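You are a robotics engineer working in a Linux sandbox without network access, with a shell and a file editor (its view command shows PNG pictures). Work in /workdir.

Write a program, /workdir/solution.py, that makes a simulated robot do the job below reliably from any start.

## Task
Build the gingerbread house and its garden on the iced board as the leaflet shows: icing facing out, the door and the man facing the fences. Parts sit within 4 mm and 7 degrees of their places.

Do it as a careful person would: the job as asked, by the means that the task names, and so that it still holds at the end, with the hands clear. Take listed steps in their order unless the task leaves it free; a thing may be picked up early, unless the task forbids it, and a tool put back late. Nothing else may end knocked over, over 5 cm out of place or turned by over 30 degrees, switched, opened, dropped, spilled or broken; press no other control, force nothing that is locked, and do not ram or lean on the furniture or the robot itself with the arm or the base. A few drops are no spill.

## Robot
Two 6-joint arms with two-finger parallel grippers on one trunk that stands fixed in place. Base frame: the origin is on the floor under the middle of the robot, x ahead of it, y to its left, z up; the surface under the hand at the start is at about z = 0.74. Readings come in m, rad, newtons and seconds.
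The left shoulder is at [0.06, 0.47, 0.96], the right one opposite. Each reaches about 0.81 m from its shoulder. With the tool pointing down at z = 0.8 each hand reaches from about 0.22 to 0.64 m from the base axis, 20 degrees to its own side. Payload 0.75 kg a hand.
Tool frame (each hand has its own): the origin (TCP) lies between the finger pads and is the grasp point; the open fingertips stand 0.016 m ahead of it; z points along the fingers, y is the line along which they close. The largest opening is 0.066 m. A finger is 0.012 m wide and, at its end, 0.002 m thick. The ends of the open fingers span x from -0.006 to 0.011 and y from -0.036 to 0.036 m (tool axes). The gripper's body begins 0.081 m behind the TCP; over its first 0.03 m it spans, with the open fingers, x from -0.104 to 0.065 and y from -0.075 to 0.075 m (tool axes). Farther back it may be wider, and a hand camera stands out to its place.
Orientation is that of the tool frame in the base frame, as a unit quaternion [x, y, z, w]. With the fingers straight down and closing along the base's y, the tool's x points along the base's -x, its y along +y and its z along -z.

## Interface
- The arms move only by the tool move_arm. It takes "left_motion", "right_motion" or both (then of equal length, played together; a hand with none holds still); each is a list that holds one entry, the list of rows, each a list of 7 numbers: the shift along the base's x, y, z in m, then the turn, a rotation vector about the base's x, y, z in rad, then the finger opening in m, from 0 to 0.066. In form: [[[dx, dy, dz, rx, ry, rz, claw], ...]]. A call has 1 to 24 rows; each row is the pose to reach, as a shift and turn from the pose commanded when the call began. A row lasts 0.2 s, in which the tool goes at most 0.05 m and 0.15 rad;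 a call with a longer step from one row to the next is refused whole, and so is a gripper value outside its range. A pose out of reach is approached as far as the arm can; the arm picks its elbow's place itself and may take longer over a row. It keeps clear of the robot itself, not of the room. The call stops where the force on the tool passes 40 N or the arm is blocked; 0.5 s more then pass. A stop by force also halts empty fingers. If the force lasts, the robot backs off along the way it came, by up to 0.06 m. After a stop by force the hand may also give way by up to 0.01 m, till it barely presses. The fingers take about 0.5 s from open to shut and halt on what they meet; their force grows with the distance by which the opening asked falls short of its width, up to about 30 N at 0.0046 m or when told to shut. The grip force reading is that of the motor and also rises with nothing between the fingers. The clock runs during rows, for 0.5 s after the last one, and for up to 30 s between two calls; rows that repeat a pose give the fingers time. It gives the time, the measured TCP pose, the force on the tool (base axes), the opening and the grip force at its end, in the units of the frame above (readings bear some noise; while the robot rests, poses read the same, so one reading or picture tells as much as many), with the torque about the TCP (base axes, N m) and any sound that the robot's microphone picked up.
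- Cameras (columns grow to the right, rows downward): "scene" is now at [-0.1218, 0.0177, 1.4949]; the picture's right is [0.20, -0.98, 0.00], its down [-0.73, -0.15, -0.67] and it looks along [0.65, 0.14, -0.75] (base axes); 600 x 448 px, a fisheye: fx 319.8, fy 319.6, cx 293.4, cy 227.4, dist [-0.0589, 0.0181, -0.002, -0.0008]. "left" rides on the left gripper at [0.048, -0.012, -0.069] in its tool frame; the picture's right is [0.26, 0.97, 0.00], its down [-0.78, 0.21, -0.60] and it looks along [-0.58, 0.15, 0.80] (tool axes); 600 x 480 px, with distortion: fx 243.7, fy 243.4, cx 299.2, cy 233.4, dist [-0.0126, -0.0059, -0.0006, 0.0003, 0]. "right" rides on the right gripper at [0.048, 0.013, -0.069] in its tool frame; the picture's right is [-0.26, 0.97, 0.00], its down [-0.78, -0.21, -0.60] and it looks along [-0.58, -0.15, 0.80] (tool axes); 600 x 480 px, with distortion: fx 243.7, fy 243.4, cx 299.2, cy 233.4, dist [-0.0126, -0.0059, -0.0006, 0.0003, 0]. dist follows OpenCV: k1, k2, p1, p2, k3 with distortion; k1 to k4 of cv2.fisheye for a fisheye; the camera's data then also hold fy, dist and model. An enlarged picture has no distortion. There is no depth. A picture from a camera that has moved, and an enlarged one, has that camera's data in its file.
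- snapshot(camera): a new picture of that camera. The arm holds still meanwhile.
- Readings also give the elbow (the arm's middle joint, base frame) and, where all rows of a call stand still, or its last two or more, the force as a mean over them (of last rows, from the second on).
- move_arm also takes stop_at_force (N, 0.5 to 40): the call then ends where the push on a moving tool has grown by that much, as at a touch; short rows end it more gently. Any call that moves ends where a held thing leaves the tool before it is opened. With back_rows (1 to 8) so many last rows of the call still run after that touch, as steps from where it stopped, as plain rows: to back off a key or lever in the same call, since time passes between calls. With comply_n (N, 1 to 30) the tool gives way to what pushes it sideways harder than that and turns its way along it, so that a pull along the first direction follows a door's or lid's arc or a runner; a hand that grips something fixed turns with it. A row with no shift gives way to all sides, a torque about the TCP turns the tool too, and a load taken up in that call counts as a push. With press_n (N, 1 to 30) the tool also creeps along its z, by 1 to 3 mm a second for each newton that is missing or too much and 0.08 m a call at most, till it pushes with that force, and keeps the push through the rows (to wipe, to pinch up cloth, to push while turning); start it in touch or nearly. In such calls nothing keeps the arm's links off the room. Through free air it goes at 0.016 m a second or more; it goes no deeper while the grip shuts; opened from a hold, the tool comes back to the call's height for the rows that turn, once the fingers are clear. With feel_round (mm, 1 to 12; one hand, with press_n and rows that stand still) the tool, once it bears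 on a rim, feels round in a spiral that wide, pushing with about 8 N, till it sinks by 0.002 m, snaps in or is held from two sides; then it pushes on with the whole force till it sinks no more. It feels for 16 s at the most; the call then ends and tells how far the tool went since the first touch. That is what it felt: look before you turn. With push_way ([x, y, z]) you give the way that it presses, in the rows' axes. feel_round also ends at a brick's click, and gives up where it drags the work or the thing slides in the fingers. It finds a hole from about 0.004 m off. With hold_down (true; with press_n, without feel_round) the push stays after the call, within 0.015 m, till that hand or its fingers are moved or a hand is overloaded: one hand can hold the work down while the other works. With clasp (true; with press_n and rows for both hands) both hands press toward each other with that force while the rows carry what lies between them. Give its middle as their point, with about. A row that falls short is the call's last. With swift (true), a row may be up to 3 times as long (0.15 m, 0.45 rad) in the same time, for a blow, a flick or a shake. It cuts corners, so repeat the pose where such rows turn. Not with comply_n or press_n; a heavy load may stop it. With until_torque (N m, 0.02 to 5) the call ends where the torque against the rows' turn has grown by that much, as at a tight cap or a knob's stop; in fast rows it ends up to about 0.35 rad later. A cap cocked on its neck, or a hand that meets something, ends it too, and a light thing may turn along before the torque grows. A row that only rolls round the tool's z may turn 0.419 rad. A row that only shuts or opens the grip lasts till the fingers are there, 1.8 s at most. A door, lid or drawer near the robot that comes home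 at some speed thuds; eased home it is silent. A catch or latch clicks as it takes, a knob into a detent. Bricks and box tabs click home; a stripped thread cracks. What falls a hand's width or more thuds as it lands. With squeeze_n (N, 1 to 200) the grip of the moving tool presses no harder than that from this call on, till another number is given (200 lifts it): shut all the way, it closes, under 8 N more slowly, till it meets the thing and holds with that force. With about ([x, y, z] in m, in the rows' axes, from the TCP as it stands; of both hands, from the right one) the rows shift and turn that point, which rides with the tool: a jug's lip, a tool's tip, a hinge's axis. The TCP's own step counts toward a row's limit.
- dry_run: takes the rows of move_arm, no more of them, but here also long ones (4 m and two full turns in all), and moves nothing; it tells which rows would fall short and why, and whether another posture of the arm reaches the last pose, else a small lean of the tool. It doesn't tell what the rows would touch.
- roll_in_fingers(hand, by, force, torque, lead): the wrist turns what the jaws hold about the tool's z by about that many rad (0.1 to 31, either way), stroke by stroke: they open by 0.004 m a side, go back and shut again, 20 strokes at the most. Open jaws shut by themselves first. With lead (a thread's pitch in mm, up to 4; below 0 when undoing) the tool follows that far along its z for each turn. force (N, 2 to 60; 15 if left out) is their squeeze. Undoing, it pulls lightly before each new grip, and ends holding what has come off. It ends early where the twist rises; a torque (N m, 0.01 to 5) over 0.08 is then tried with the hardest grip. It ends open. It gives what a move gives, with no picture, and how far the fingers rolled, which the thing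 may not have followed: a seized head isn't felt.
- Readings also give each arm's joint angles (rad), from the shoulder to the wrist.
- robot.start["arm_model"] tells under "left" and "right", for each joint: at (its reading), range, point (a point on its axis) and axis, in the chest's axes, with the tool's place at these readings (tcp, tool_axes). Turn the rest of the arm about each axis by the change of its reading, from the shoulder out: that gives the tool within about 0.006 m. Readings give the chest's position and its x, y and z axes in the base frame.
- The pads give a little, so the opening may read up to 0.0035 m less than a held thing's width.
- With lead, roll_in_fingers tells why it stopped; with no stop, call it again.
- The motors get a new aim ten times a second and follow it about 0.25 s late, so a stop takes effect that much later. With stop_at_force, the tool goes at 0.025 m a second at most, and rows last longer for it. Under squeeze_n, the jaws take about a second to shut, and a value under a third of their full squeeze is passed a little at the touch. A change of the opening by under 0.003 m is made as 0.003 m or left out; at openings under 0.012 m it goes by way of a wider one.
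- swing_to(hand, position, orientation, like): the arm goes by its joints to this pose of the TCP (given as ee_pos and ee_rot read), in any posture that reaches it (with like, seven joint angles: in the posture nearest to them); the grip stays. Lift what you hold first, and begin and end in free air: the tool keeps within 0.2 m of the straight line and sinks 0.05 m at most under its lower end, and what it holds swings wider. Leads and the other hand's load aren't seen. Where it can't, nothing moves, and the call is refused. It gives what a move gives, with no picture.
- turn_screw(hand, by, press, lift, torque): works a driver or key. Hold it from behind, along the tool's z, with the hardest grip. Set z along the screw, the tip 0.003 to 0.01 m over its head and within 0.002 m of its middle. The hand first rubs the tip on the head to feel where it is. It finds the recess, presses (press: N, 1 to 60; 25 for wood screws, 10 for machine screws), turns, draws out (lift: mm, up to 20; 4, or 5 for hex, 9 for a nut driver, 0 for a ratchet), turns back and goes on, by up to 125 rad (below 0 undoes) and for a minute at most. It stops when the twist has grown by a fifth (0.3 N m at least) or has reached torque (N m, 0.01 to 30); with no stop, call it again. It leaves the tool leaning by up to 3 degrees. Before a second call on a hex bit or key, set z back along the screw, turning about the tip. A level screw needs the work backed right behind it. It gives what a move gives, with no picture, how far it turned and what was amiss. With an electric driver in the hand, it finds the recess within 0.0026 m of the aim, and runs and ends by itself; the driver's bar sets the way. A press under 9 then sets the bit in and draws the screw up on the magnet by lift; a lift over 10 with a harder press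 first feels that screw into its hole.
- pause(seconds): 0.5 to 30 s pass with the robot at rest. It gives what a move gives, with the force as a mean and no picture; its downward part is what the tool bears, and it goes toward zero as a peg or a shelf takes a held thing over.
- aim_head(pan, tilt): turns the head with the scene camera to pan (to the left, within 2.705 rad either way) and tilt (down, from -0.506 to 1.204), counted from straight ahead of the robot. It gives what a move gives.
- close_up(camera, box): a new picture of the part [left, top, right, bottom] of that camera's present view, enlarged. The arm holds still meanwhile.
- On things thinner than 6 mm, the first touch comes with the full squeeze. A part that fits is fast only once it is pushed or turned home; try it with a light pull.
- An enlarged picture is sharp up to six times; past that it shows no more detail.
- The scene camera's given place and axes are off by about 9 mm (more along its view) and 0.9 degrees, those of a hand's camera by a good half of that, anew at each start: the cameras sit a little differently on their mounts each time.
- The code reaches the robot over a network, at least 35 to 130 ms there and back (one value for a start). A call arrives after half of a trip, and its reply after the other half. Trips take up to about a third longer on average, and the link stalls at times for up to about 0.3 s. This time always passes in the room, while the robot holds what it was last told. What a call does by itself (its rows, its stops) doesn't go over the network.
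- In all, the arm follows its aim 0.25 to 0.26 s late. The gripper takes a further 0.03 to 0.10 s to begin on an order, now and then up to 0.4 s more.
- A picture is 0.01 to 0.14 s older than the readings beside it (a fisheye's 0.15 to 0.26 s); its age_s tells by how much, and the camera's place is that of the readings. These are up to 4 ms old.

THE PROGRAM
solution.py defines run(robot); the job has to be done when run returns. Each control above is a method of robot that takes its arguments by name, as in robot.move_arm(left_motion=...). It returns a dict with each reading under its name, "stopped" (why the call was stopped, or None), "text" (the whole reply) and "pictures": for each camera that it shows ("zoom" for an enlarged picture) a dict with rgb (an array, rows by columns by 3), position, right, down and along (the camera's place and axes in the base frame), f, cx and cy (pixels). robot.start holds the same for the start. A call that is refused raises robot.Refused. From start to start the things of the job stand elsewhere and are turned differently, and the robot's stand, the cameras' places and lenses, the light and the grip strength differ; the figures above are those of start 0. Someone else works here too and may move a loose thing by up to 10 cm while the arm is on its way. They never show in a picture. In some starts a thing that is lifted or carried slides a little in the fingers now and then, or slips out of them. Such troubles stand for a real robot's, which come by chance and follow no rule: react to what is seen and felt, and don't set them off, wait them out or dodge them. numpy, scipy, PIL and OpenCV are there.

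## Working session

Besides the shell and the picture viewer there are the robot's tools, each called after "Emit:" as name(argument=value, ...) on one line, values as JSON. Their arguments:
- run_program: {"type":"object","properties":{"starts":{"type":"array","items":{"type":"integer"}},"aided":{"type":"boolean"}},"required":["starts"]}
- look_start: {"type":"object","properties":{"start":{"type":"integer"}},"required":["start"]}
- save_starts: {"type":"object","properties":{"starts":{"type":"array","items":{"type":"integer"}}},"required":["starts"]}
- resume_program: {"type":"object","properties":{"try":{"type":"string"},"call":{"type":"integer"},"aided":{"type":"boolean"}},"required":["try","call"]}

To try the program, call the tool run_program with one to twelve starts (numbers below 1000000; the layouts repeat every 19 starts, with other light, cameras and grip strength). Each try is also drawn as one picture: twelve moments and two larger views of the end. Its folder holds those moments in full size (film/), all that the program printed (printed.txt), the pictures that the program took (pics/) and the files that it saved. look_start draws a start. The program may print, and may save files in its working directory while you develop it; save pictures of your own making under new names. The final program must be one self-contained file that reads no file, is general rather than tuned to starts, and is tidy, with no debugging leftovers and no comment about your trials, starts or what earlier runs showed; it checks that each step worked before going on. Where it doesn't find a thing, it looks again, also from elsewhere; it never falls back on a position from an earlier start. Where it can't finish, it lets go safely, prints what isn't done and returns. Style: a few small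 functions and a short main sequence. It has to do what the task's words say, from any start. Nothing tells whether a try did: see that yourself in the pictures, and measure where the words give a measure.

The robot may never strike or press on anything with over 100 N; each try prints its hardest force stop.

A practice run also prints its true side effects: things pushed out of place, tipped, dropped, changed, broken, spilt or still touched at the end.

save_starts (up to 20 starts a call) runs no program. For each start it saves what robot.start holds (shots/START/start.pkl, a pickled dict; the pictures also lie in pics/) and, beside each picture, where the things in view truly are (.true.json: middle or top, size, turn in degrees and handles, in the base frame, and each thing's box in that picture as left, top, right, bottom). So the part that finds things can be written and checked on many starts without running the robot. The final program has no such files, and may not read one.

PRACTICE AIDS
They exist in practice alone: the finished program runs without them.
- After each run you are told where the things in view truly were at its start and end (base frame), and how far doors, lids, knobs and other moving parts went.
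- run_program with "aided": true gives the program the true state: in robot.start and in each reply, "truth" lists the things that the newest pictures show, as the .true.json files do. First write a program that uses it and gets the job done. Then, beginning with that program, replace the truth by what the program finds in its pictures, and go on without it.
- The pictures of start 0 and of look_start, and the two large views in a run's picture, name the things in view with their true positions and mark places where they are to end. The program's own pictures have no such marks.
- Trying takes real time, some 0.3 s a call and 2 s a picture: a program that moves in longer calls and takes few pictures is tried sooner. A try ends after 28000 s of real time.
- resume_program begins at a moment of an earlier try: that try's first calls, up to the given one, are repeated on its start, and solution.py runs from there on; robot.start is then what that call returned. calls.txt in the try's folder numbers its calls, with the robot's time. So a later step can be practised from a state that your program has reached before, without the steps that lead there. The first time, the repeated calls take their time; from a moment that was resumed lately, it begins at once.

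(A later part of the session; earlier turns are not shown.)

```bash
cd /workdir; wc -l src/*.py; cat src/a_geo.py src/b_shapes.py
```

```text
  231 src/a_geo.py
  276 src/b_shapes.py
  299 src/c_eye.py
  223 src/d_arm.py
  193 src/e_world.py
  203 src/f_plan.py
  418 src/g_skills.py
 1843 total
"""Builds the gingerbread house and its garden.

Models of the parts are matched to the pictures. A Kalman filter turns the matches into the poses of the parts
and the errors of the arms and cameras. For each part a planner then picks grips, with a hand-over or a stop on
the way where one arm can't do it all, and each step is checked before the next is planned.
"""
import functools
import itertools
from collections import namedtuple

import cv2
import numpy as np
from scipy.linalg import block_diag
from scipy.sparse.csgraph import dijkstra
from scipy.spatial import ConvexHull
from scipy.spatial.distance import cdist
from scipy.spatial.transform import Rotation

MM, DEG = 0.001, np.pi / 180
X, Y, Z = np.eye(3)
HERE = np.eye(4)
TABLE = 0.74


class Trouble(Exception):
    """A step didn't go as planned."""


# ---------------------------------------------------------------- poses (4 x 4) and twists (shift, turn)

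def norm(v):
    return np.linalg.norm(v, axis=-1)


def unit(v):
    return np.asarray(v, float) / np.maximum(norm(v), 1e-12)[..., None]


def rot(v):
    return cv2.Rodrigues(np.asarray(v, float))[0]


def rotvec(R):
    return Rotation.from_matrix(R).as_rotvec()


def pose(p=(0, 0, 0), R=np.eye(3)):
    T = np.eye(4)
    T[:3, :3], T[:3, 3] = R, p
    return T


def at(x=0, y=0, z=0, yaw=0):
    """A pose given in mm and degrees."""
    return pose(np.array([x, y, z]) * MM, rot(Z * yaw * DEG))


def turn(axis, angles):
    """The poses that are turned by these angles about the axis 0, 1 or 2."""
    T = np.tile(HERE, (*np.shape(angles), 1, 1))
    i, j = (axis + 1) % 3, (axis + 2) % 3
    T[..., i, i] = T[..., j, j] = np.cos(angles)
    T[..., j, i], T[..., i, j] = np.sin(angles), -np.sin(angles)
    return T


def inv(T):
    return np.linalg.inv(T)


def apply(T, points):
    """Points carried by a pose, or by each of a row of poses."""
    return np.asarray(points) @ T[..., :3, :3].swapaxes(-1, -2) + (T[:3, 3] if T.ndim == 2 else T[:, None, :3, 3])


def axes(z, y):
    """The axes with this z, and with y as near to this y as can be."""
    z = unit(z)
    y = unit(np.asarray(y) - z * np.dot(y, z))
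    return np.column_stack([np.cross(y, z), y, z])


def nudge(twist):
    return pose(twist[:3], rot(twist[3:]))


def twist_of(T):
    return np.r_[T[:3, 3], rotvec(T[:3, :3])]


def adjoint(T):
    """Carries a twist from the frame T into the frame that T is given in."""
    R = T[:3, :3]
    return np.block([[R, np.cross(T[:3, 3], R.T).T], [np.zeros((3, 3)), R]])


def spread(mm, degrees, T=HERE):
    """The covariance of a twist that has these standard deviations in the frame T."""
    root = adjoint(T) * np.r_[np.broadcast_to(mm, 3) * MM, np.broadcast_to(degrees, 3) * DEG]
    return root @ root.T


def step_between(A, B):
    """The shift and the turn, in the base's axes, that lead from one pose to another."""
    return np.r_[B[:3, 3] - A[:3, 3], rotvec(B[:3, :3] @ A[:3, :3].T)]


def blend(A, B, share):
    step = share * step_between(A, B)
    return pose(A[:3, 3] + step[:3], rot(step[3:]) @ A[:3, :3])


# ---------------------------------------------------------------- solids made of coloured convex pieces

class Solid:
    def __init__(self, pieces):
        """pieces: pairs of corner points in mm and a colour."""
        self.hulls, edges, corners = [], [], []
        for points, _ in pieces:
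            hull = ConvexHull(np.asarray(points, float) * MM)
            base = sum(map(len, corners))
            corners.append(hull.points)
            self.hulls.append(hull.equations[np.unique(hull.equations.round(6), axis=0, return_index=True)[1]])
            for i, k in itertools.product(range(len(hull.simplices)), range(3)):
                j = hull.neighbors[i, k]
                if i < j and hull.equations[i, :3] @ hull.equations[j, :3] < 0.9999:
                    edges.append((np.delete(hull.simplices[i], k) + base, hull.equations[[i, j]]))
        self.corners, self.planes = np.vstack(corners), np.vstack(self.hulls)
        self.counts = np.array([len(planes) for planes in self.hulls])
        self.colours = np.array([colour for _, colour in pieces], float)
        self.ends, self.faces = (np.array(v) for v in zip(*edges))
        self.low, self.high = (np.array([f(c, 0) for c in corners]) for f in (np.min, np.max))
        self.centre = (self.low.min(0) + self.high.max(0)) / 2
        self.radius = norm(self.corners - self.centre).max()

    def points(self):
        """Points strewn along the edges."""
        gap = max(4 * MM, self.radius / 14)
        points = np.vstack([np.linspace(a, b, int(norm(b - a) / gap) + 2) for a, b in self.corners[self.ends]])
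        points = points[np.argsort(-norm(points - self.centre))]
        return points[np.unique((points / (0.7 * gap)).round(), axis=0, return_index=True)[1]]

    def cast(self, eye, rays):
        """For rays from the eye: how far along them the solid is hit, and the normal and colour there."""
        depth, normal, colour = np.full(len(rays), np.inf), np.zeros(rays.shape), np.zeros(rays.shape)
        near = np.flatnonzero(norm(np.cross(rays, self.centre - eye)) < self.radius * norm(rays))
        enter, leave = 0, np.inf
        for k in range(3):
            a, b = (np.outer(1 / (rays[near, k] + 1e-12), v[:, k] - eye[k]) for v in (self.low, self.high))
            enter, leave = np.maximum(enter, np.minimum(a, b)), np.minimum(leave, np.maximum(a, b))
        ray, piece = np.nonzero(enter <= leave)
        if not len(ray):
            return depth, normal, colour
        ray, counts = near[ray], self.counts[piece]
        first = np.cumsum(counts) - counts
        index = np.repeat(np.cumsum(self.counts)[piece] - counts - first, counts) + np.arange(counts.sum())
        planes = self.planes[index]
        slope = np.einsum('ij,ij->i', planes[:, :3], np.repeat(rays[ray], counts, 0)) + 1e-12
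        t = -(planes[:, :3] @ eye + planes[:, 3]) / slope
        enter = np.maximum.reduceat(np.where(slope < 0, t, -np.inf), first)
        leave = np.minimum.reduceat(np.where(slope > 0, t, np.inf), first)
        face = np.maximum.reduceat(np.where(t == np.repeat(enter, counts), index, 0), first)
        hits = np.flatnonzero((enter < leave) & (enter > 0))
        hits = hits[np.argsort(-enter[hits])]
        depth[ray[hits]], normal[ray[hits]] = enter[hits], self.planes[face[hits], :3]
        colour[ray[hits]] = self.colours[piece[hits]]
        return depth, normal, colour

    def lines(self, eye):
        """The edges that can show from the eye: outlines of the pieces, and creases that face it."""
        facing = self.faces[:, :, :3] @ eye + self.faces[:, :, 3] > 0
        crease = np.einsum('ij,ij->i', self.faces[:, 0, :3], self.faces[:, 1, :3]) < 0.85
        return self.ends[(facing[:, 0] != facing[:, 1]) | (facing[:, 0] & crease)]

    def distance(self, points, within):
        """A lower bound of each point's distance from the solid, worked out up to `within`."""
        def inside(p, low, high):
            return np.flatnonzero(functools.reduce(np.logical_and, (
                np.abs(p[:, k] - (low[k] + high[k]) / 2) < (high[k] - low[k]) / 2 + within for k in range(3))))

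        result = np.full(len(points), float(within))
        near = inside(points, self.low.min(0), self.high.max(0))
        points = points[near]
        for planes, low, high in zip(self.hulls, self.low, self.high) if len(near) else ():
            close = inside(points, low, high)
            if len(close):
                boxed = norm(points[close] - points[close].clip(low, high))
                sided = (planes[:, :3] @ points[close].T + planes[:, 3:]).max(0)
                result[near[close]] = np.minimum(result[near[close]], np.where(boxed > 0, np.maximum(boxed, sided), sided))
        return result


def clearance(solid, poses, others, within, room=None):
    """How near a solid comes to the others (solid, pose) at each of its poses, or the lesser `room` known."""
    room = np.full(len(poses), float(within)) if room is None else room.copy()
    for other, T in others:
        local = inv(T) @ poses
        reach = solid.radius + within
        near = np.flatnonzero((other.distance(apply(local, [solid.centre])[:, 0], reach) < reach) & (room > 0))
        for batch in np.array_split(near, len(near) // 100 + 1) if len(near) else ():
            for a, b, between in (solid, other, local[batch]), (other, solid, inv(local[batch])):
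                gaps = b.distance(apply(between, a.points).reshape(-1, 3), within)
                room[batch] = np.minimum(room[batch], gaps.reshape(len(batch), -1).min(1))
    return room


def box(x0, x1, y0, y1, z0, z1):
    return np.array(list(itertools.product((x0, x1), (y0, y1), (z0, z1))), float)


def slab(outline, y0=-4, y1=4):
    """A convex outline (x, z), drawn out along y."""
    return np.array([(x, y, z) for x, z in outline for y in (y0, y1)], float)


def arc(x, y, r, start=0, end=360, n=16):
    return [(x + r * np.cos(a), y + r * np.sin(a)) for a in np.linspace(start, end, n + 1) * DEG]


def lathe(x, y, profile, n=20):
    """A convex profile (radius, z), turned about the upright through x, y."""
    return np.array([(*p, z) for r, z in profile for p in arc(x, y, r, n=n)[1:]])


def both_sides(outline):
    return [(side * x, z) for x, z in outline for side in (1, -1)]


def mirrored(points):
    return [np.asarray(points, float) * (side, 1, 1) for side in (1, -1)]


# ---------------------------------------------------------------- the kit (mm; x to the right, y to the back, z up)

WALL, CLOTH, PLATE, ICING = (170, 165, 155), (88, 113, 136), (200, 203, 205), (236, 228, 214)
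BISCUIT, WOOD, WAFER, COCOA = (178, 104, 55), (205, 165, 108), (200, 170, 100), (80, 45, 25)
RED, YELLOW, GREEN, BLUE = (180, 36, 42), (215, 168, 30), (45, 130, 48), (45, 95, 180)
PINK, PAPER, DARK, BLACK = (238, 175, 190), (205, 203, 197), (45, 32, 30), (42, 42, 42)
SPINS = turn(2, np.arange(0, 360, 15) * DEG)
LYING = turn(0, np.array([-90, 90]) * DEG)

# Where a part can be gripped: the point between the pads, the line along which they close, the width there,
# how far the fingertips reach past the point, and how much worse this grip is than the best.
Pinch = namedtuple('Pinch', 'point axis width depth cost')


class Kind:
    """body: its pieces; icing: pieces that only show; turns: the turns that leave it the same;
    rests: how it can lie; steady: it always stands level on the table."""

    def __init__(self, name, body, icing=(), pinches=(), turns=HERE[None], rests=LYING, steady=False):
        self.name, self.pinches, self.turns, self.steady = name, pinches, turns, steady
        self.core, self.look = Solid(body), Solid([*body, *icing])
        self.round = len(turns) >= len(SPINS)
        self.rests = [pose([*-apply(T, self.core.centre)[:2], -apply(T, self.core.corners)[:, 2].min()]) @ T
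                      for T in (HERE[None] if steady else rests)]


def socket(x, y, half_x, base, colour, floor, half_y=4, wall=5.5, height=12.4):
    """A slot: four walls that are chamfered inside at the top, and its floor."""
    profile = (0.5, 0), (0.5, height - 2.4), (3, height), (0.5 + wall, height), (0.5 + wall, 0)
    corners = (1, 1), (1, -1), (-1, -1), (-1, 1), (1, 1)
    walls = [[(x + i * (half_x + out), y + j * (half_y + out), base + z) for out, z in profile for i, j in pair]
             for pair in itertools.pairwise(corners)]
    bottom = box(x - half_x - 0.5, x + half_x + 0.5, y - half_y - 0.5, y + half_y + 0.5, base - 1, base + 0.5)
    return [(points, colour) for points in walls] + [(bottom, floor)]


def sweet(x, y, z, r, colour):
    return lathe(x, y, [(0.8 * r, z), (r, z + 0.2 * r), (0.75 * r, z + 0.42 * r), (0.3 * r, z + 0.56 * r)], 12), colour


def stud(x, z, r, colour):
    """A sweet on a part's front."""
    return sweet(x, z, 4.1, r, colour)[0][:, [0, 2, 1]] * (1, -1, 1), colour


def piping(path, r=1.3, colour=ICING):
    """A line of icing on a part's front."""
    section = (1, 0), (1, 0.5), (0.45, 1.1), (-0.45, 1.1), (-1, 0.5), (-1, 0)
    lines = [(a, b, unit(b - a)[::-1] * (r, -r)) for a, b in itertools.pairwise(np.array(path, float))]
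    return [([(p[0] + s * n[0], -4 - h * r, p[1] + s * n[1]) for p in (a, b) for s, h in section], colour)
            for a, b, n in lines]


def by_faces(middle, points):
    """Pinches across a flat part's faces; they are the better, the nearer they lie over its middle."""
    return [Pinch((side * x, 0, z), Y, 8, 7, 0.02 * x + 0.01 * abs(z - middle))
            for x, z in points for side in ((1, -1) if x else (1,))]


def by_edges(x, z, axis, width, cost):
    return [Pinch((x, 0, z), axis, width, depth, cost + extra) for depth, extra in ((7, 0), (2, 1))]


def iced_board():
    def bevelled(x, y0, y1, z0, z1, bevel):
        return np.vstack([box(-x, x, y0, y1, z0, z1 - bevel), box(bevel - x, x - bevel, y0 + bevel, y1 - bevel, z0, z1)])

    body = [(bevelled(149.8, -111.8, 111.8, 0, 11.8, 1.2), PLATE), (bevelled(46.5, -6.5, 76.5, 11.8, 26.6, 2.5), ICING)]
    body += socket(0, 35, 55, 12, ICING, DARK, 50, 7, 14.5) + socket(0, -58, 14, 12, ICING, DARK)
    for side in 1, -1:
        body += socket(side * 115, 60, 9, 12, ICING, DARK) + socket(side * 50, -94, 28, 12, ICING, DARK)
        body += [(lathe(side * 112, -40, [(13.6, 11.8), (7.9, 30.7)]), GREEN)]
    icing = [(s * ribbon + (0, 0, 5.2), RED) for s in (1, -1) for ribbon in (box(149.9, 150.7, -108, 108, -4, 4), box(-146, 146, 111.9, 112.7, -4, 4))]
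    icing += [sweet(x, y, 11.8, 4.1, colour) for x, y, colour in
              ((-6, -78, RED), (5, -86, GREEN), (-5, -95, YELLOW), (5, -104, BLUE), (4, -40, PINK))]
    return Kind('iced board', body, icing, steady=True)


def stand(name, half_x, half_y, slots, more=()):
    sockets = [piece for kind, x, y in slots for piece in socket(x, y, half_width(kind), 10, WOOD, (110, 80, 50))]
    return Kind(name, [(box(-half_x, half_x, -half_y, half_y, 0, 10), WOOD), *sockets, *more], steady=True)


def half_width(kind):
    """Half the width of a flat part's foot."""
    return kind.core.corners[kind.core.corners[:, 2] < MM, 0].max() / MM


def gable(name, icing):
    down, out = unit([1, -1]), unit([1, 1])
    foot = np.array([0, APEX]) + PEG * down
    peg = slab([foot + s * w * down + h * out for w, h in ((6.4, -1), (6.4, 8), (4.8, 11.7)) for s in (1, -1)])
    body = [slab([*both_sides([(55, 0), (55, APEX - 55)]), (0, APEX)]), *mirrored(peg)]
    border = piping([(-50.3, 18.2), (-50.3, 64.4), (0, 113.7), (50.3, 64.4), (50.3, 18.2)])
    pinches = by_faces(75, [(0, 104), (0, 78), (26, 78), (42, 54), (42, 28), (0, 12), (30, 12)])
    pinches += [pinch for s in (1, -1) for pinch in by_edges(s * (foot[0] + 3.5), foot[1] + 3.5, unit([s, 0, -1]), 13, 7)]
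    return Kind(name, [(points, BISCUIT) for points in body], border + icing, pinches)


def door_gable():
    icing = [(slab([(15.2, 17.6), *arc(0, 48.5, 15.2, 0, 180, 8), (-15.2, 17.6)], -4.6, -3.9), RED)]
    icing += piping([(16.2, 18.2), *arc(0, 48.5, 16.2, 0, 180, 8), (-16.2, 18.2)]) + piping(arc(0, 86.8, 8, n=10), 1.8, GREEN)
    icing += [stud(x, 29 + 14.1 * k, 3.9, colour) for x in (33, -33) for k, colour in enumerate((YELLOW, GREEN, PINK))]
    return gable('door gable', icing)


def window_gable():
    icing = piping(arc(0, 58.6, 18)) + piping([(-18, 58.6), (18, 58.6)], 1.1) + piping([(0, 40.6), (0, 76.6)], 1.1)
    return gable('window gable', icing + [stud(0, 58.6, 3.6, YELLOW)] + [stud(x, 27, 3.9, BLUE) for x in (-30, -10, 10, 30)])


def side_wall():
    icing = [(box(x - 11, x + 11, -4.3, -3.9, 23, 47), YELLOW) for x in (-19, 19)]
    for x, k in itertools.product((-19, 19), (-1, 0, 1)):
        icing += piping([(x - 11, 35 + 12 * k), (x + 11, 35 + 12 * k)], 1) + piping([(x + 11 * k, 23), (x + 11 * k, 47)], 1)
    pinches = by_faces(45, [(0, 50), (0, 34), (10, 56), (21, 56), (31, 55), (31, 28), (0, 12)]) + by_edges(0, 31.5, Z, 63, 5)
    return Kind('side wall', [(box(-41, 41, -4, 4, 0, 63), BISCUIT)], icing, pinches)


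def tree():
    tiers = [(23.9, 18), (11.2, 40.3)], [(18.6, 40.3), (7.5, 60.7)], [(12.7, 60.7), (0.8, 85)]
    body = [(slab(both_sides(outline)), BISCUIT) for outline in ([(9, 0), (9, 18)], *tiers)]
    icing = [(slab(both_sides([(max(x - 1.1, 0.1), min(z, 83)) for x, z in tier]), -4.4, 4.4), GREEN) for tier in tiers]
    icing += [stud(x, z, 2.3, colour) for x, z, colour in ((-1, 65, RED), (5, 46, PINK), (-7, 29, YELLOW), (11, 24, RED))]
    return Kind('tree', body, icing, by_faces(48, [(0, 64), (0, 47), (0, 28), (10, 25), (0, 10)]) + by_edges(0, 9, X, 18, 3))


def man():
    outlines = (both_sides([(14, 0), (14, 8.5), (11, 35)]), arc(0, 58.3, 10.7)[1:],
                both_sides([(21.8, 35), (23, 44.7), (11, 46.8), (4, 48.8)]))
    icing = [stud(0, 24.8 + 8.1 * k, 2.5, colour) for k, colour in enumerate((RED, GREEN, RED))]
    icing += [stud(x, 60.6, 1.6, ICING) for x in (-4, 4)] + piping(arc(0, 57.3, 5.5, 205, 335, 3), 1)
    pinches = by_faces(45, [(0, 58), (0, 41), (14, 40), (0, 16)])
    pinches += by_edges(0, 58.3, X, 21, 0.8) + by_edges(0, 41, X, 46, 1.2) + by_edges(0, 24, X, 24, 2)
    return Kind('man', [(slab(outline), BISCUIT) for outline in outlines], icing, pinches)


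def fence():
    body = [box(-28, 28, -4, 4, 0, 30.2), *(slab([(x - 7, 30.2), (x + 7, 30.2), (x, 42)]) for x in (-21, -7, 7, 21))]
    icing = [(box(-26.4, 26.4, -4.2, 4.2, z - 1.9, z + 1.9), COCOA) for z in (19.4, 28.7)]
    pinches = by_faces(25, [(0, 25), (7, 27), (19, 26), (0, 10)]) + by_edges(0, 21, X, 56, 2)
    return Kind('fence', [(points, WAFER) for points in body], icing, pinches, SPINS[::12])


def roof():
    plate = mirrored(box(7.8, 47.5, -66, 66, 0, 8)) + [box(-7.8, 7.8, *y, 0, 8) for y in ((-66, -51), (-41, 41), (51, 66))]
    body = [(points, BISCUIT) for points in plate] + [(lathe(0, 0, [(10.9, 8), (10.9, 25.5), (9, 27.5)]), PINK)]
    icing = [sweet(s * 31, s * (2.5 - k) * 20.6, 8, 3.5, (YELLOW, GREEN, RED)[k % 3]) for s in (1, -1) for k in range(6)]
    pinches = [Pinch((0, 0, 20), T[:3, 0], 22, 7, 0) for T in SPINS[:12]]
    pinches += [Pinch((x, y, 4), Z, 8, 6, 4) for x, y in ((36, 0), (24, 57), (-24, 57))]
    rests = [HERE, *(turn(1, np.array([150, 210]) * DEG)), *(turn(0, np.array([160]) * DEG))]
    return Kind('roof', body, icing, pinches, SPINS[::12], rests)


def lollipop(name, colour):
    head = lathe(0, 0, [(r, 63.4 + z) for r, z in arc(0, 0, 11.4, -80, 80, 8)], 16)
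    body = [(head, colour), (lathe(0, 0, [(12.3, 61.2), (12.3, 65.6)], 16), colour),
            (lathe(0, 0, [(1.1, 0), (2.2, 1.8), (2.2, 63)], 12), ICING)]
    pinches = [Pinch((0, 0, 63.4), rot(Y * slant * DEG) @ X, 24, 5, abs(slant) / 25) for slant in range(-54, 55, 18)]
    pinches += [Pinch((0, 0, z), X, 4.4, 4, 2.5) for z in (42, 24)]
    return Kind(name, body, (), pinches, SPINS, turn(0, np.array([81, 91, 102, 118, 139, 68]) * DEG))


def candy_stick():
    pinches = [Pinch((0, 0, z), X, 13, 3.5, 0.03 * z) for z in (0, 22, 45)]
    body = [(lathe(0, 0, [(6.5, -63), (6.5, 63)]), (215, 208, 200))]
    return Kind('candy stick', body, (), pinches, np.vstack([SPINS, SPINS @ turn(0, np.pi)]), LYING[:1])


def candy_rest():
    blocks = [p for y in (-45, 45) for p in mirrored(slab([(0, 0), (16, 0), (16, 13), (6.6, 13), (0, 10)], y - 4, y + 4))]
    return Kind('candy rest', [(points, WOOD) for points in (box(-16, 16, -51.4, 51.4, 0, 4), *blocks)], steady=True)


def leaflet():
    sheet = apply(turn(0, -LEAN * DEG), box(-210, 210, 0, 2, 0, 303))
    return Kind('leaflet', [(sheet, PAPER)], steady=True)


APEX, PEG, LEAN = 120.8, 48, 29
DOOR, WINDOW, SIDE, TREE, MAN, FENCE = door_gable(), window_gable(), side_wall(), tree(), man(), fence()
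ROOF, CANDY = roof(), candy_stick()
LOLLIES = RED_LOLLY, YELLOW_LOLLY = lollipop('red lollipop', RED), lollipop('yellow lollipop', YELLOW)
WALL_SLOTS = (SIDE, 0, -105), (SIDE, 0, -35), (DOOR, 0, 35), (WINDOW, 0, 105)
TRIM_SLOTS = (FENCE, -42, -85), (FENCE, 42, -85), (MAN, 0, 0), (TREE, -42, 85), (TREE, 42, 85)
HOLDERS = [(lathe(x, 0, [(8.9, 10), (8.9, 26.4)]), WOOD) for x in (-64, 64)]
BOARD, LEAFLET = iced_board(), leaflet()

# The things that hold parts at first, with their parts.
STANDS = {
    stand('wall stand', 66, 125, WALL_SLOTS): [(kind, at(x, y, 10.5)) for kind, x, y in WALL_SLOTS],
    stand('trimmings stand', 88, 110, TRIM_SLOTS, HOLDERS): [(kind, at(x, y, 10.5)) for kind, x, y in TRIM_SLOTS],
    candy_rest(): [(CANDY, at(z=18.5) @ LYING[0])],
}
LOOSE = ROOF, ROOF, *LOLLIES

# A part's place on the board, and the way into it: the poses through which it comes, from the one in which it is
# let go back to the first. lean is how it is held there, and cost what that costs.
Place = namedtuple('Place', 'kind local way lean cost', defaults=(HERE, 0))


def straight(kind, local, depth, way=Z):
    """A place that a part enters by a straight way, `depth` mm of it in touch."""
    return Place(kind, local, np.array([at(*way * height) @ local for height in (0, depth + 3, depth + 28)]))


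def slot(kind, x, y, yaw=0):
    return straight(kind, at(x, y, 12.5, yaw), 14)


def between_gables(side):
    """A wall comes in from the side, askew. Its leading end is brought against one gable; then the other end fits."""
    local = at(side * 51, 35, 12.5, side * 90)
    return Place(SIDE, local, local @ [HERE, at(z=18), at(2.5, 0, 34), at(2.5, -8, 35, 8), at(-4, -8, 35, 8), at(-4, -25, 43, 8)])


def on_pegs(side):
    local = at(0, 35, 12.5 + APEX) @ turn(1, side * 45 * DEG) @ at(side * PEG)
    return straight(ROOF, local, 12, local[:3, 2])


def in_gumdrop(kind, side):
    return straight(kind, at(side * 112, -40, 13), 18)


def leanings(place):
    """The ways to fill a place. A wall that the hand can't reach upright is set into its groove leaning outward
    or inward; the opened fingers then push it upright, and it slides home."""
    yield place
    for angle in {SIDE: (6, 11, 16), DOOR: (4, -4), WINDOW: (4, -4)}.get(place.kind, ()):
        rise, tilt = 0.62 * abs(angle), turn(0, angle * DEG)
        way = np.array([place.way[0] @ at(z=rise), *place.way[1:]]) @ tilt
        yield place._replace(way=way, lean=at(z=56 + rise) @ tilt @ at(z=-56), cost=1 + abs(angle) / 6)


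STEPS = [
    [slot(WINDOW, 0, 81, 180), slot(DOOR, 0, -11)],
    [between_gables(-1), between_gables(1)],
    [on_pegs(1), on_pegs(-1)],
    [straight(CANDY, at(0, 35, 12.5 + APEX + 8) @ LYING[0], 6)],
    [slot(TREE, -115, 60), slot(TREE, 115, 60), in_gumdrop(RED_LOLLY, -1), in_gumdrop(YELLOW_LOLLY, 1)],
    [slot(MAN, 0, -58), slot(FENCE, -50, -94), slot(FENCE, 50, -94)],
]
YARD = straight(ROOF, at(0, -81, 24.4, 90), 5)  # a roof can lie on the empty front sockets


# ---------------------------------------------------------------- the robot's shape (mm)

TIP = 16.4


def finger_middle(z):
    """The tool's x of the fingers' middle line at the tool's z."""
    return 3.6 + 0.104 * (z - TIP)


@functools.cache
def fingers(gap, sections=2):
    stations = (TIP, 4.8, -0.6, 2.6), (-33.5, 19.3, 5.2, 25.4), (-48, 23.5, 6.2, 27), (-60, 24, 7.9, 27)
    rings = [[(finger_middle(z) + s * half, gap / 2 + y, z) for y in faces for s in (1, -1)] for z, half, *faces in stations]
    return Solid([(np.vstack(part) * (1, side, 1), BLACK) for part in (rings[:2], rings[1:])[:sections] for side in (1, -1)])


def palm(side):
    pieces = (box(-22, 22, -76, 76, -104, -75), box(-20, 20, -45, 45, -76, -60), box(-40, 24, -45, 45, -140, -104),
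              box(-118, -40, -24, 24, -142, -93), box(-38, 38, -42, 42, -215, -140))
    camera = box(20, 66, -12 * side - 10, -12 * side + 10, -104, -72)
    return Solid([(points, BLACK) for points in pieces]), Solid([(camera, BLACK)])


FOREARM = Solid([(box(-38, 38, -44, 44, -30, 310), BLACK)])
UPPER_ARM = Solid([(np.vstack([box(-40, 40, -50, 50, 0, 300), box(40, 95, -50, 50, 260, 335)]), BLACK)])
TRUNK = Solid([(points, BLACK) for points in (box(-200, 180, -620, 620, 700, 835), box(-200, 195, -620, 620, 700, 800),
                                              *(lathe(60, y, [(100, 835), (65, 1000)], 8) for y in (-470, 470)))])
```

```bash
cd /workdir; cat src/g_skills.py
```

```text
# ---------------------------------------------------------------- getting to know the table and the arms

def peer_at(world, spot):
    """Brings the camera of an empty hand over a spot; returns that camera, or None."""
    for distance, arm in itertools.product((0.24, 0.32), sorted(world.arms, key=lambda arm: norm(arm.shoulder[:3, 3] - spot))):
        views = viewpoints(world, arm, spot, distance, 0.04) if arm.load is None else ()
        if len(views):
            park(world, world.other(arm))
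            arm.claw = WIDE
            travel(world, arm, views[0])
            return arm.camera


def search_by_hand(world, thing, spots):
    """Seeks a thing around these spots with the hands' cameras."""
    return any(seek(world, world.picture(camera, spot[None], 0.25), thing) for spot in spots if (camera := peer_at(world, spot)))


def still_there(world, thing):
    """Checks from the head, else from close by, that a thing is about where it was. What is hidden counts as there."""
    if look(world, world.scene, thing)[0]:
        return True
    camera = peer_at(world, middle_of(thing))
    if camera is None or look(world, camera, thing)[0] is not False:
        return True
    support = thing.parent
    return bool(support) and try_poses(world, world.picture(camera, corners(thing), 0.03), thing, [thing.local],
                                       lambda part, local: lay(part, support, local, 4))


def find(world, thing):
    """Looks for a thing where it was, then all over the table, then from elsewhere. A loose part is also looked at
    from above, since one view leaves its height and tilt open."""
    last, fixed = middle_of(thing), thing.kind.steady or thing.parent in (world.board, *world.stands)
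    park(world, *world.arms)
    if fixed and thing.parent:
        find(world, thing.parent)
    if thing.known and fixed and still_there(world, thing):
        return
    park(world, *world.arms)
    seen = thing.known and not fixed and look(world, world.scene, thing)[0] or seek(world, overview(world), thing, 4)
    if seen and not thing.kind.steady:
        T = thing.T
        if not search_by_hand(world, thing, [middle_of(thing)]):
            put_loose(thing, T)
            seen = look(world, world.scene, thing)[0]
    spots = table_spots(world.table, 0.24)
    if not (seen or search_by_hand(world, thing, [last, *spots[np.argsort(norm(spots - last))]])):
        raise Trouble(f'can\'t find the {thing.kind.name}')


def calibrate(world, arm):
    """Finds how an arm's camera is mounted and how its joints read, from its fingers and the board."""
    arm.claw, tried, good = WIDE, [], 0
    while good < 4:
        views = viewpoints(world, arm, world.board.T[:3, 3], 0.27 if good else 0.35, 0.04 if good else 0.07)
        if len(tried) == 10 or not len(views):
            raise Trouble(f'the {arm.name} camera doesn\'t make out the board')
        novelty = norm(views[:, None] - tried).min(1) if tried else -np.arange(len(views))
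        tried.append(views[np.argmax(novelty if good or not tried else novelty > 0.7)])
        travel(world, arm, tried[-1])
        measure(world, world.picture(arm.camera, apply(arm.hand.T, fingers(WIDE).corners)), arm.hand)
        if look(world, arm.camera, world.board)[0]:
            good += 1
        else:
            find(world, world.board)
    park(world, arm)


def survey(world):
    """Seeks all things from the head, and once more those that were missed."""
    wide = overview(world)
    for tries in 3, 5:
        for thing in world.leaflet, world.board, *world.stands, *world.loose:
            if not thing.known:
                seek(world, wide, thing, tries)


def get_ready(world):
    park(world, *sorted(world.arms, key=lambda arm: -arm.side * arm.T[1, 3]))
    world.robot.aim_head(pan=0.0, tilt=0.87)
    world.scene.put(None, camera_pose(world.robot.snapshot(camera='scene')['pictures']['scene']), spread((8, 8, 12), 0.9))
    survey(world)
    for thing in world.board, world.leaflet, *world.stands[:2]:
        if not thing.known:
            find(world, thing)
    for arm in world.arms:
        calibrate(world, arm)
    overview(world)


# ---------------------------------------------------------------- handling a part

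def sight(world, arm, part):
    """Measures a part and what bears it with a hand's camera, else with the head's."""
    for camera in arm.camera, world.scene:
        seen = look(world, camera, *filter(None, (part.parent, part)))
        if seen[-1]:
            return
        if seen[0] and part.parent in world.stands and part.kind is not CANDY:
            return
    raise Trouble(f'the {part.kind.name} isn\'t where it should be')


def holds(arm, width):
    return max(0.6, width - 4.5) < arm.gap < width + 3


def in_hand(arm, local, doubt=1):
    """Notes how the load lies in the hand. It can slide and turn between the pads."""
    pivot, ball = inv(local) @ pads(arm.pinch), arm.load.kind in LOLLIES and arm.pinch.width > 20
    play = np.array((4, 6, 4) if ball else (1.2, 2, 1.2))
    arm.load.put(arm.hand, local, spread((doubt, 0.4, doubt), play * (1, doubt, 1), pivot), spread((3, 0.5, 3), 1.3 * play + (1, 3.4, 1), pivot))


def take(world, arm, part, G, grip):
    """Grips a part so that the hand lies at G on it. Tells whether it did, or found that this grip won't do."""
    grips = grips_of(part.kind)
    pinch, arm.claw, planned = grips.pinches[grip], grips.gaps[grip], part.T @ G
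    travel(world, arm, arm.solve(planned @ BACK))
    if abs(arm.gap - arm.claw) > 3:
        arm.grip(arm.claw)
    for back, within in (-25, (3, 2, 6, 3)), (0, (1.5, 1.2, 2.5, 2)):
        sight(world, arm, part)
        change = step_between(planned, part.T @ G)
        if norm(change[:3]) > 4 * MM or norm(change[3:]) > 5 * DEG:
            if not np.isfinite(grip_costs(world, part, way_out(world, part), arm, G[None], [arm.claw])[0, 0]):
                arm.glide(planned @ BACK, 12)
                return False
        arm.settle(part.T @ G @ at(z=back), part.T @ G, within)
    arm.grip(0)
    if not holds(arm, pinch.width):
        raise Trouble(f'the fingers missed the {part.kind.name}')
    arm.load, arm.pinch = part, pinch
    in_hand(arm, inv(G))
    return True


def let_go(arm, last=None):
    """Opens the hand, moves it to a last pose at the part, and draws it back."""
    arm.grip(opening(arm.pinch))
    arm.load = None
    if last is not None:
        arm.glide(last, 3, True)
    arm.glide(arm.hand.T @ at(z=-20), 6)
    arm.glide(arm.hand.T @ at(z=-40), 14)


def check_load(world, arm, *more, around=()):
    """Measures these things and how the load lies in the hand, with both cameras. Tells of each whether it was seen."""
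    if not holds(arm, arm.pinch.width):
        raise Trouble(f'the {arm.load.kind.name} has left the hand')
    return np.array([look(world, camera, *more, arm.load, around=around) for camera in (world.scene, arm.camera)], bool).any(0)


def examine(world, arm):
    """Shows the load to the head's camera to find how it lies in the hand, however far it has turned."""
    part, local, pivot = arm.load, arm.load.local, pads(arm.pinch)
    spot = np.array([0.36, 0.14 * arm.side, 1.0])
    facing = pose(spot, axes(X, (world.scene.T[:3, 3] - spot) * (1 if local[1, 1] < 0 else -1))) @ turn(0, -40 * DEG)
    q = arm.solve(np.array([facing @ turn(0, a) @ turn(2, b) @ turn(1, np.arange(0, 360, 20) * DEG)
                            for a in np.array([0, 25, -25]) * DEG for b in np.array([0, 30, -30]) * DEG]).reshape(-1, 4, 4))
    q = q[strain(q) < 2]
    q = q[room_of(arm, q, arm.gap, world.obstacles(part), 0.04, part) > 0.03]
    for goal in q[np.argsort(strain(q) + 0.3 * np.abs(q - arm.q) @ LEVERS)][:9:4]:
        travel(world, arm, goal)
        if check_load(world, arm)[0]:
            return
        turned = pivot @ turn(1, np.arange(-90, 91, 15) * DEG) @ inv(pivot) @ local
        if try_poses(world, world.picture(world.scene, corners(part), 0.06), part, turned, lambda _, T: in_hand(arm, T, 6)):
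            return
        in_hand(arm, local)


def pick_up(world, arm, part, G, grip):
    park(world, world.other(arm))
    if take(world, arm, part, G, grip):
        for T in way_out(world, part)[1:]:
            arm.glide(T @ G, 6, True)
        check_load(world, arm)


def hand_over(world, giver, part, q, G, grip):
    travel(world, giver, q)
    if not check_load(world, giver)[0]:
        examine(world, giver)
        travel(world, giver, q)
    if take(world, world.other(giver), part, G, grip):
        let_go(giver)
        park(world, giver)
        check_load(world, world.other(giver))


def witness(world, arm, spot):
    """Brings the idle hand to where its camera sees a spot from the working hand's side; returns the cameras gained."""
    other = world.other(arm)
    views = np.vstack([viewpoints(world, other, spot, distance, 0.05, (25, 40, 55)) for distance in (0.2, 0.27)])
    rays = (other.true_chain(views)[-1] @ other.camera.local)[:, :3, 3] - spot
    free = np.all([render(world.obstacles(arm.load, arms=[arm]), spot + rise * Z, rays)[0] > 1 for rise in (0.005, 0.03)], 0)
    if not free.any():
        return []
    travel(world, other, views[np.argmax(np.where(free, np.abs(unit(rays) @ arm.hand.T[:3, 1]) - 0.1 * strain(views), -1))])
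    return [other.camera]


def insert(world, arm, place, S):
    """Brings the load from the start of a place's way to its end. Where that fails, it goes back the way it came."""
    def hand(T):
        return footing(world, place) @ T @ S @ inv(part.local)

    def measure_all():
        around = [apply(frame, part.kind.core.corners)]
        if not any([look(world, camera, world.board, *bearers(world, place), part, around=around)[-1] for camera in cameras]):
            raise Trouble(f'the {part.kind.name} has shifted in the hand')

    part, (end, entry) = arm.load, place.way[:2]
    frame = footing(world, place) @ pose(end[:3, 3], axes(entry[:3, 3] - end[:3, 3], Y))
    cameras = [world.scene, arm.camera]
    if part.kind in LOLLIES and end[2, 2] > 0.9:
        cameras += witness(world, arm, apply(footing(world, place), entry[:3, 3]))
    try:
        for k in range(len(place.way) - 2, 0, -1):
            if k in (1, len(place.way) - 2):
                arm.settle(hand(place.way[k]), frame, (3, 3, 5, 3))
                measure_all()
                arm.settle(hand(place.way[k]), frame, (1.3, 0.5 if part.kind is ROOF else 1.3, 3, 1.5), 4)
            else:
                arm.glide(hand(place.way[k]), 3, True)
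        for share in 0.35, -0.1:
            arm.glide(hand(blend(end, entry, share)), 3, True)
            measure_all()
            error = twist_of(inv(frame) @ part.T @ inv(footing(world, place) @ blend(end, entry, max(share, 0)) @ S) @ frame)
            if error[2] > 4.5 * MM or norm(error[:2]) > 3 * MM or norm(error[3:]) > 4 * DEG or not holds(arm, arm.pinch.width):
                raise Trouble(f'the {part.kind.name} doesn\'t go in')
    except Trouble:
        for T in place.way[k:]:
            arm.glide(hand(T), 5, True)
        in_hand(arm, part.local, 2)
        raise


def put_down(world, arm, part, place, S):
    """Brings a part into a place, and lets go."""
    def hover():
        travel(world, arm, arm.solve(footing(world, place) @ place.way[-1] @ S @ inv(part.local)))
        around = [apply(world.board.T @ place.local, part.kind.core.corners)]
        return check_load(world, arm, world.board, *bearers(world, place), around=around)

    park(world, world.other(arm))
    seen = hover()
    if not seen[0]:
        find(world, world.board)
    if not seen[-1]:
        examine(world, arm)
    if not np.isfinite(held_costs(world, arm, [place])[0, np.abs(part.kind.turns - S).sum((1, 2)).argmin()]):
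        return
    if not (seen[0] and seen[-1]):
        hover()
    insert(world, arm, place, S)
    seat = footing(world, place) @ place.local
    last = None if place.lean is HERE else seat @ place.lean @ S @ inv(part.local)
    lay(part, world.board, inv(world.board.T) @ seat @ S, 0.7)
    let_go(arm, last)
    sight(world, arm, part)


# ---------------------------------------------------------------- choosing what to do next

def misfit(world, part, place):
    """How far a part is from a place, where 1 is the most that will do."""
    if not part.known or part.kind is not place.kind or world.holder(part):
        return np.inf
    return offset(world, part, place)


def offset(world, part, place):
    offsets = inv(world.board.T @ place.local @ part.kind.turns) @ part.T
    shift = norm(apply(offsets, [part.kind.core.centre])[:, 0] - part.kind.core.centre)
    cosine = offsets[:, 2, 2] if part.kind.round else (np.trace(offsets, axis1=1, axis2=2) - 2) / 2
    return np.maximum(shift / (3.3 * MM), np.arccos(cosine.clip(-1, 1)) / (6 * DEG)).min()


def way_out(world, part):
    """The poses through which a part is lifted from where it lies."""
    for place in itertools.chain(*STEPS):
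        if place.kind is part.kind and offset(world, part, place) < 3:
            return world.board.T @ place.way @ inv(world.board.T @ place.local) @ part.T
    return straight(part.kind, part.T, 14).way


def held_costs(world, arm, places):
    """What it costs to put the load down as it is held, at each of these places (rows) in each of its turns."""
    grip = inv(arm.load.local)[None], [opening(arm.pinch)]
    return np.array([grip_costs(world, arm.load, footing(world, place) @ place.way, arm, *grip)[:, 0] + place.cost for place in places])


def plan_pick(world, part, value):
    grips = grips_of(part.kind)
    costs = np.array([grip_costs(world, part, way_out(world, part), arm, grips.poses, grips.gaps) for arm in world.arms])
    total = costs + value[:, None]
    if np.isfinite(total.min()):
        arm, turned, grip = np.unravel_index(total.argmin(), total.shape)
        return pick_up, world.arms[arm], part, part.kind.turns[turned] @ grips.poses[grip], grip


def plan_put(world, arm, places, limit):
    costs = held_costs(world, arm, places)
    where, turned = np.unravel_index(costs.argmin(), costs.shape)
    return (put_down, arm, arm.load, places[where], arm.load.kind.turns[turned]) if costs.min() < limit else None


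def plan_carry(world, arm, places, value):
    part, grips, limit = arm.load, grips_of(arm.load.kind), held_costs(world, arm, places).min()
    handed = value[world.arms.index(world.other(arm))] + swap_costs(part.kind.turns @ inv(part.local), grips.poses).min(0)
    for grip in np.argsort(handed)[:25]:
        if handed[grip] < limit and (found := meeting(world, part, arm, grip)):
            return hand_over, arm, part, *found, grip
    return plan_put(world, arm, places, np.inf)


def plan(world, part, place):
    """The next step (a function and its arguments) that brings a part nearer to its place, or None."""
    arm, goals, stops = world.holder(part), list(leanings(place)), []
    if arm and (step := plan_put(world, arm, goals, 2 * HAND_OVER)):
        return step
    for more in free_places(world, part):
        value, stops = costs_to_go(world, part, goals, stops + more)
        if step := plan_carry(world, arm, goals + stops, value) if arm else plan_pick(world, part, value):
            return step


def attempt(job, world, *arguments):
    """Does a job; tells whether it went without trouble."""
    try:
        job(world, *arguments)
        return True
    except (Trouble, world.robot.Refused) as error:
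        print(error)
        return False


def recover(world, part):
    """Draws the empty hands back, and looks for the part if no hand holds it."""
    for arm in world.arms:
        if arm.load and not holds(arm, arm.pinch.width):
            put_loose(arm.load, arm.load.T)
            arm.load.known, arm.load = False, None
        if arm.load is None and np.abs(arm.q - arm.home).max() > 0.1:
            arm.grip(max(arm.claw, min(WIDE, arm.gap + 12), 20))
            park(world, arm)
    if not world.holder(part):
        find(world, part)


def fill(world, place):
    """Brings a part that isn't in a place of its own to this one. A part that no grip gets there is left for later."""
    def spare(part):
        return part.kind is place.kind and all(misfit(world, part, other) > 1 for other in itertools.chain(*STEPS))

    part = min(filter(spare, world.things), key=lambda part: norm(part.T[:3, 3] - (world.board.T @ place.local)[:3, 3]))
    sure, stuck = part.parent is not None and part.parent.known, 0
    for _ in range(20):
        if not sure and not attempt(recover, world, part):
            stuck += 1
        elif misfit(world, part, place) <= 1:
            return
        elif step := plan(world, part, place):
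            sure = attempt(step[0], world, *step[1:])
        else:
            print(f'no grip gets the {part.kind.name} to its place')
            sure, stuck = False, stuck + 1
        if stuck > 1:
            return clear_hands(world)
    raise Trouble(f'the {part.kind.name} doesn\'t get to its place')


def open_places(world, steps):
    return [place for place in itertools.chain(*steps) if all(misfit(world, part, place) > 1 for part in world.things)]


def inspect(world):
    """Checks from the head that all parts on the board are still as they were put."""
    find(world, world.board)
    for part in world.carried_by(world.board):
        if look(world, world.scene, part)[0] is False:
            attempt(find, world, part)


def clear_hands(world):
    """Lays down what a hand still holds, and draws both back."""
    for arm, _ in itertools.product(world.arms, range(3)):
        if arm.load and (step := plan_put(world, arm, list(itertools.chain(*free_places(world, arm.load))), np.inf)):
            attempt(put_down, world, *step[1:])
    park(world, *world.arms)


def build(world):
    """Takes the leaflet's steps in their order; each begins when those before it are seen to be done."""
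    get_ready(world)
    for done in range(1, len(STEPS) + 1):
        for _ in range(4):
            for place in open_places(world, STEPS[:done]):
                fill(world, place)
            inspect(world)
            if not open_places(world, STEPS[:done]):
                break
        else:
            raise Trouble(f'step {done} of the leaflet can\'t be finished')


def run(robot):
    world = World(robot)
    attempt(build, world)
    attempt(clear_hands, world)
    missing = [place.kind.name for place in open_places(world, STEPS)]
    print('Not done: ' + ', '.join(missing) if missing else 'All parts are in their places.')
```

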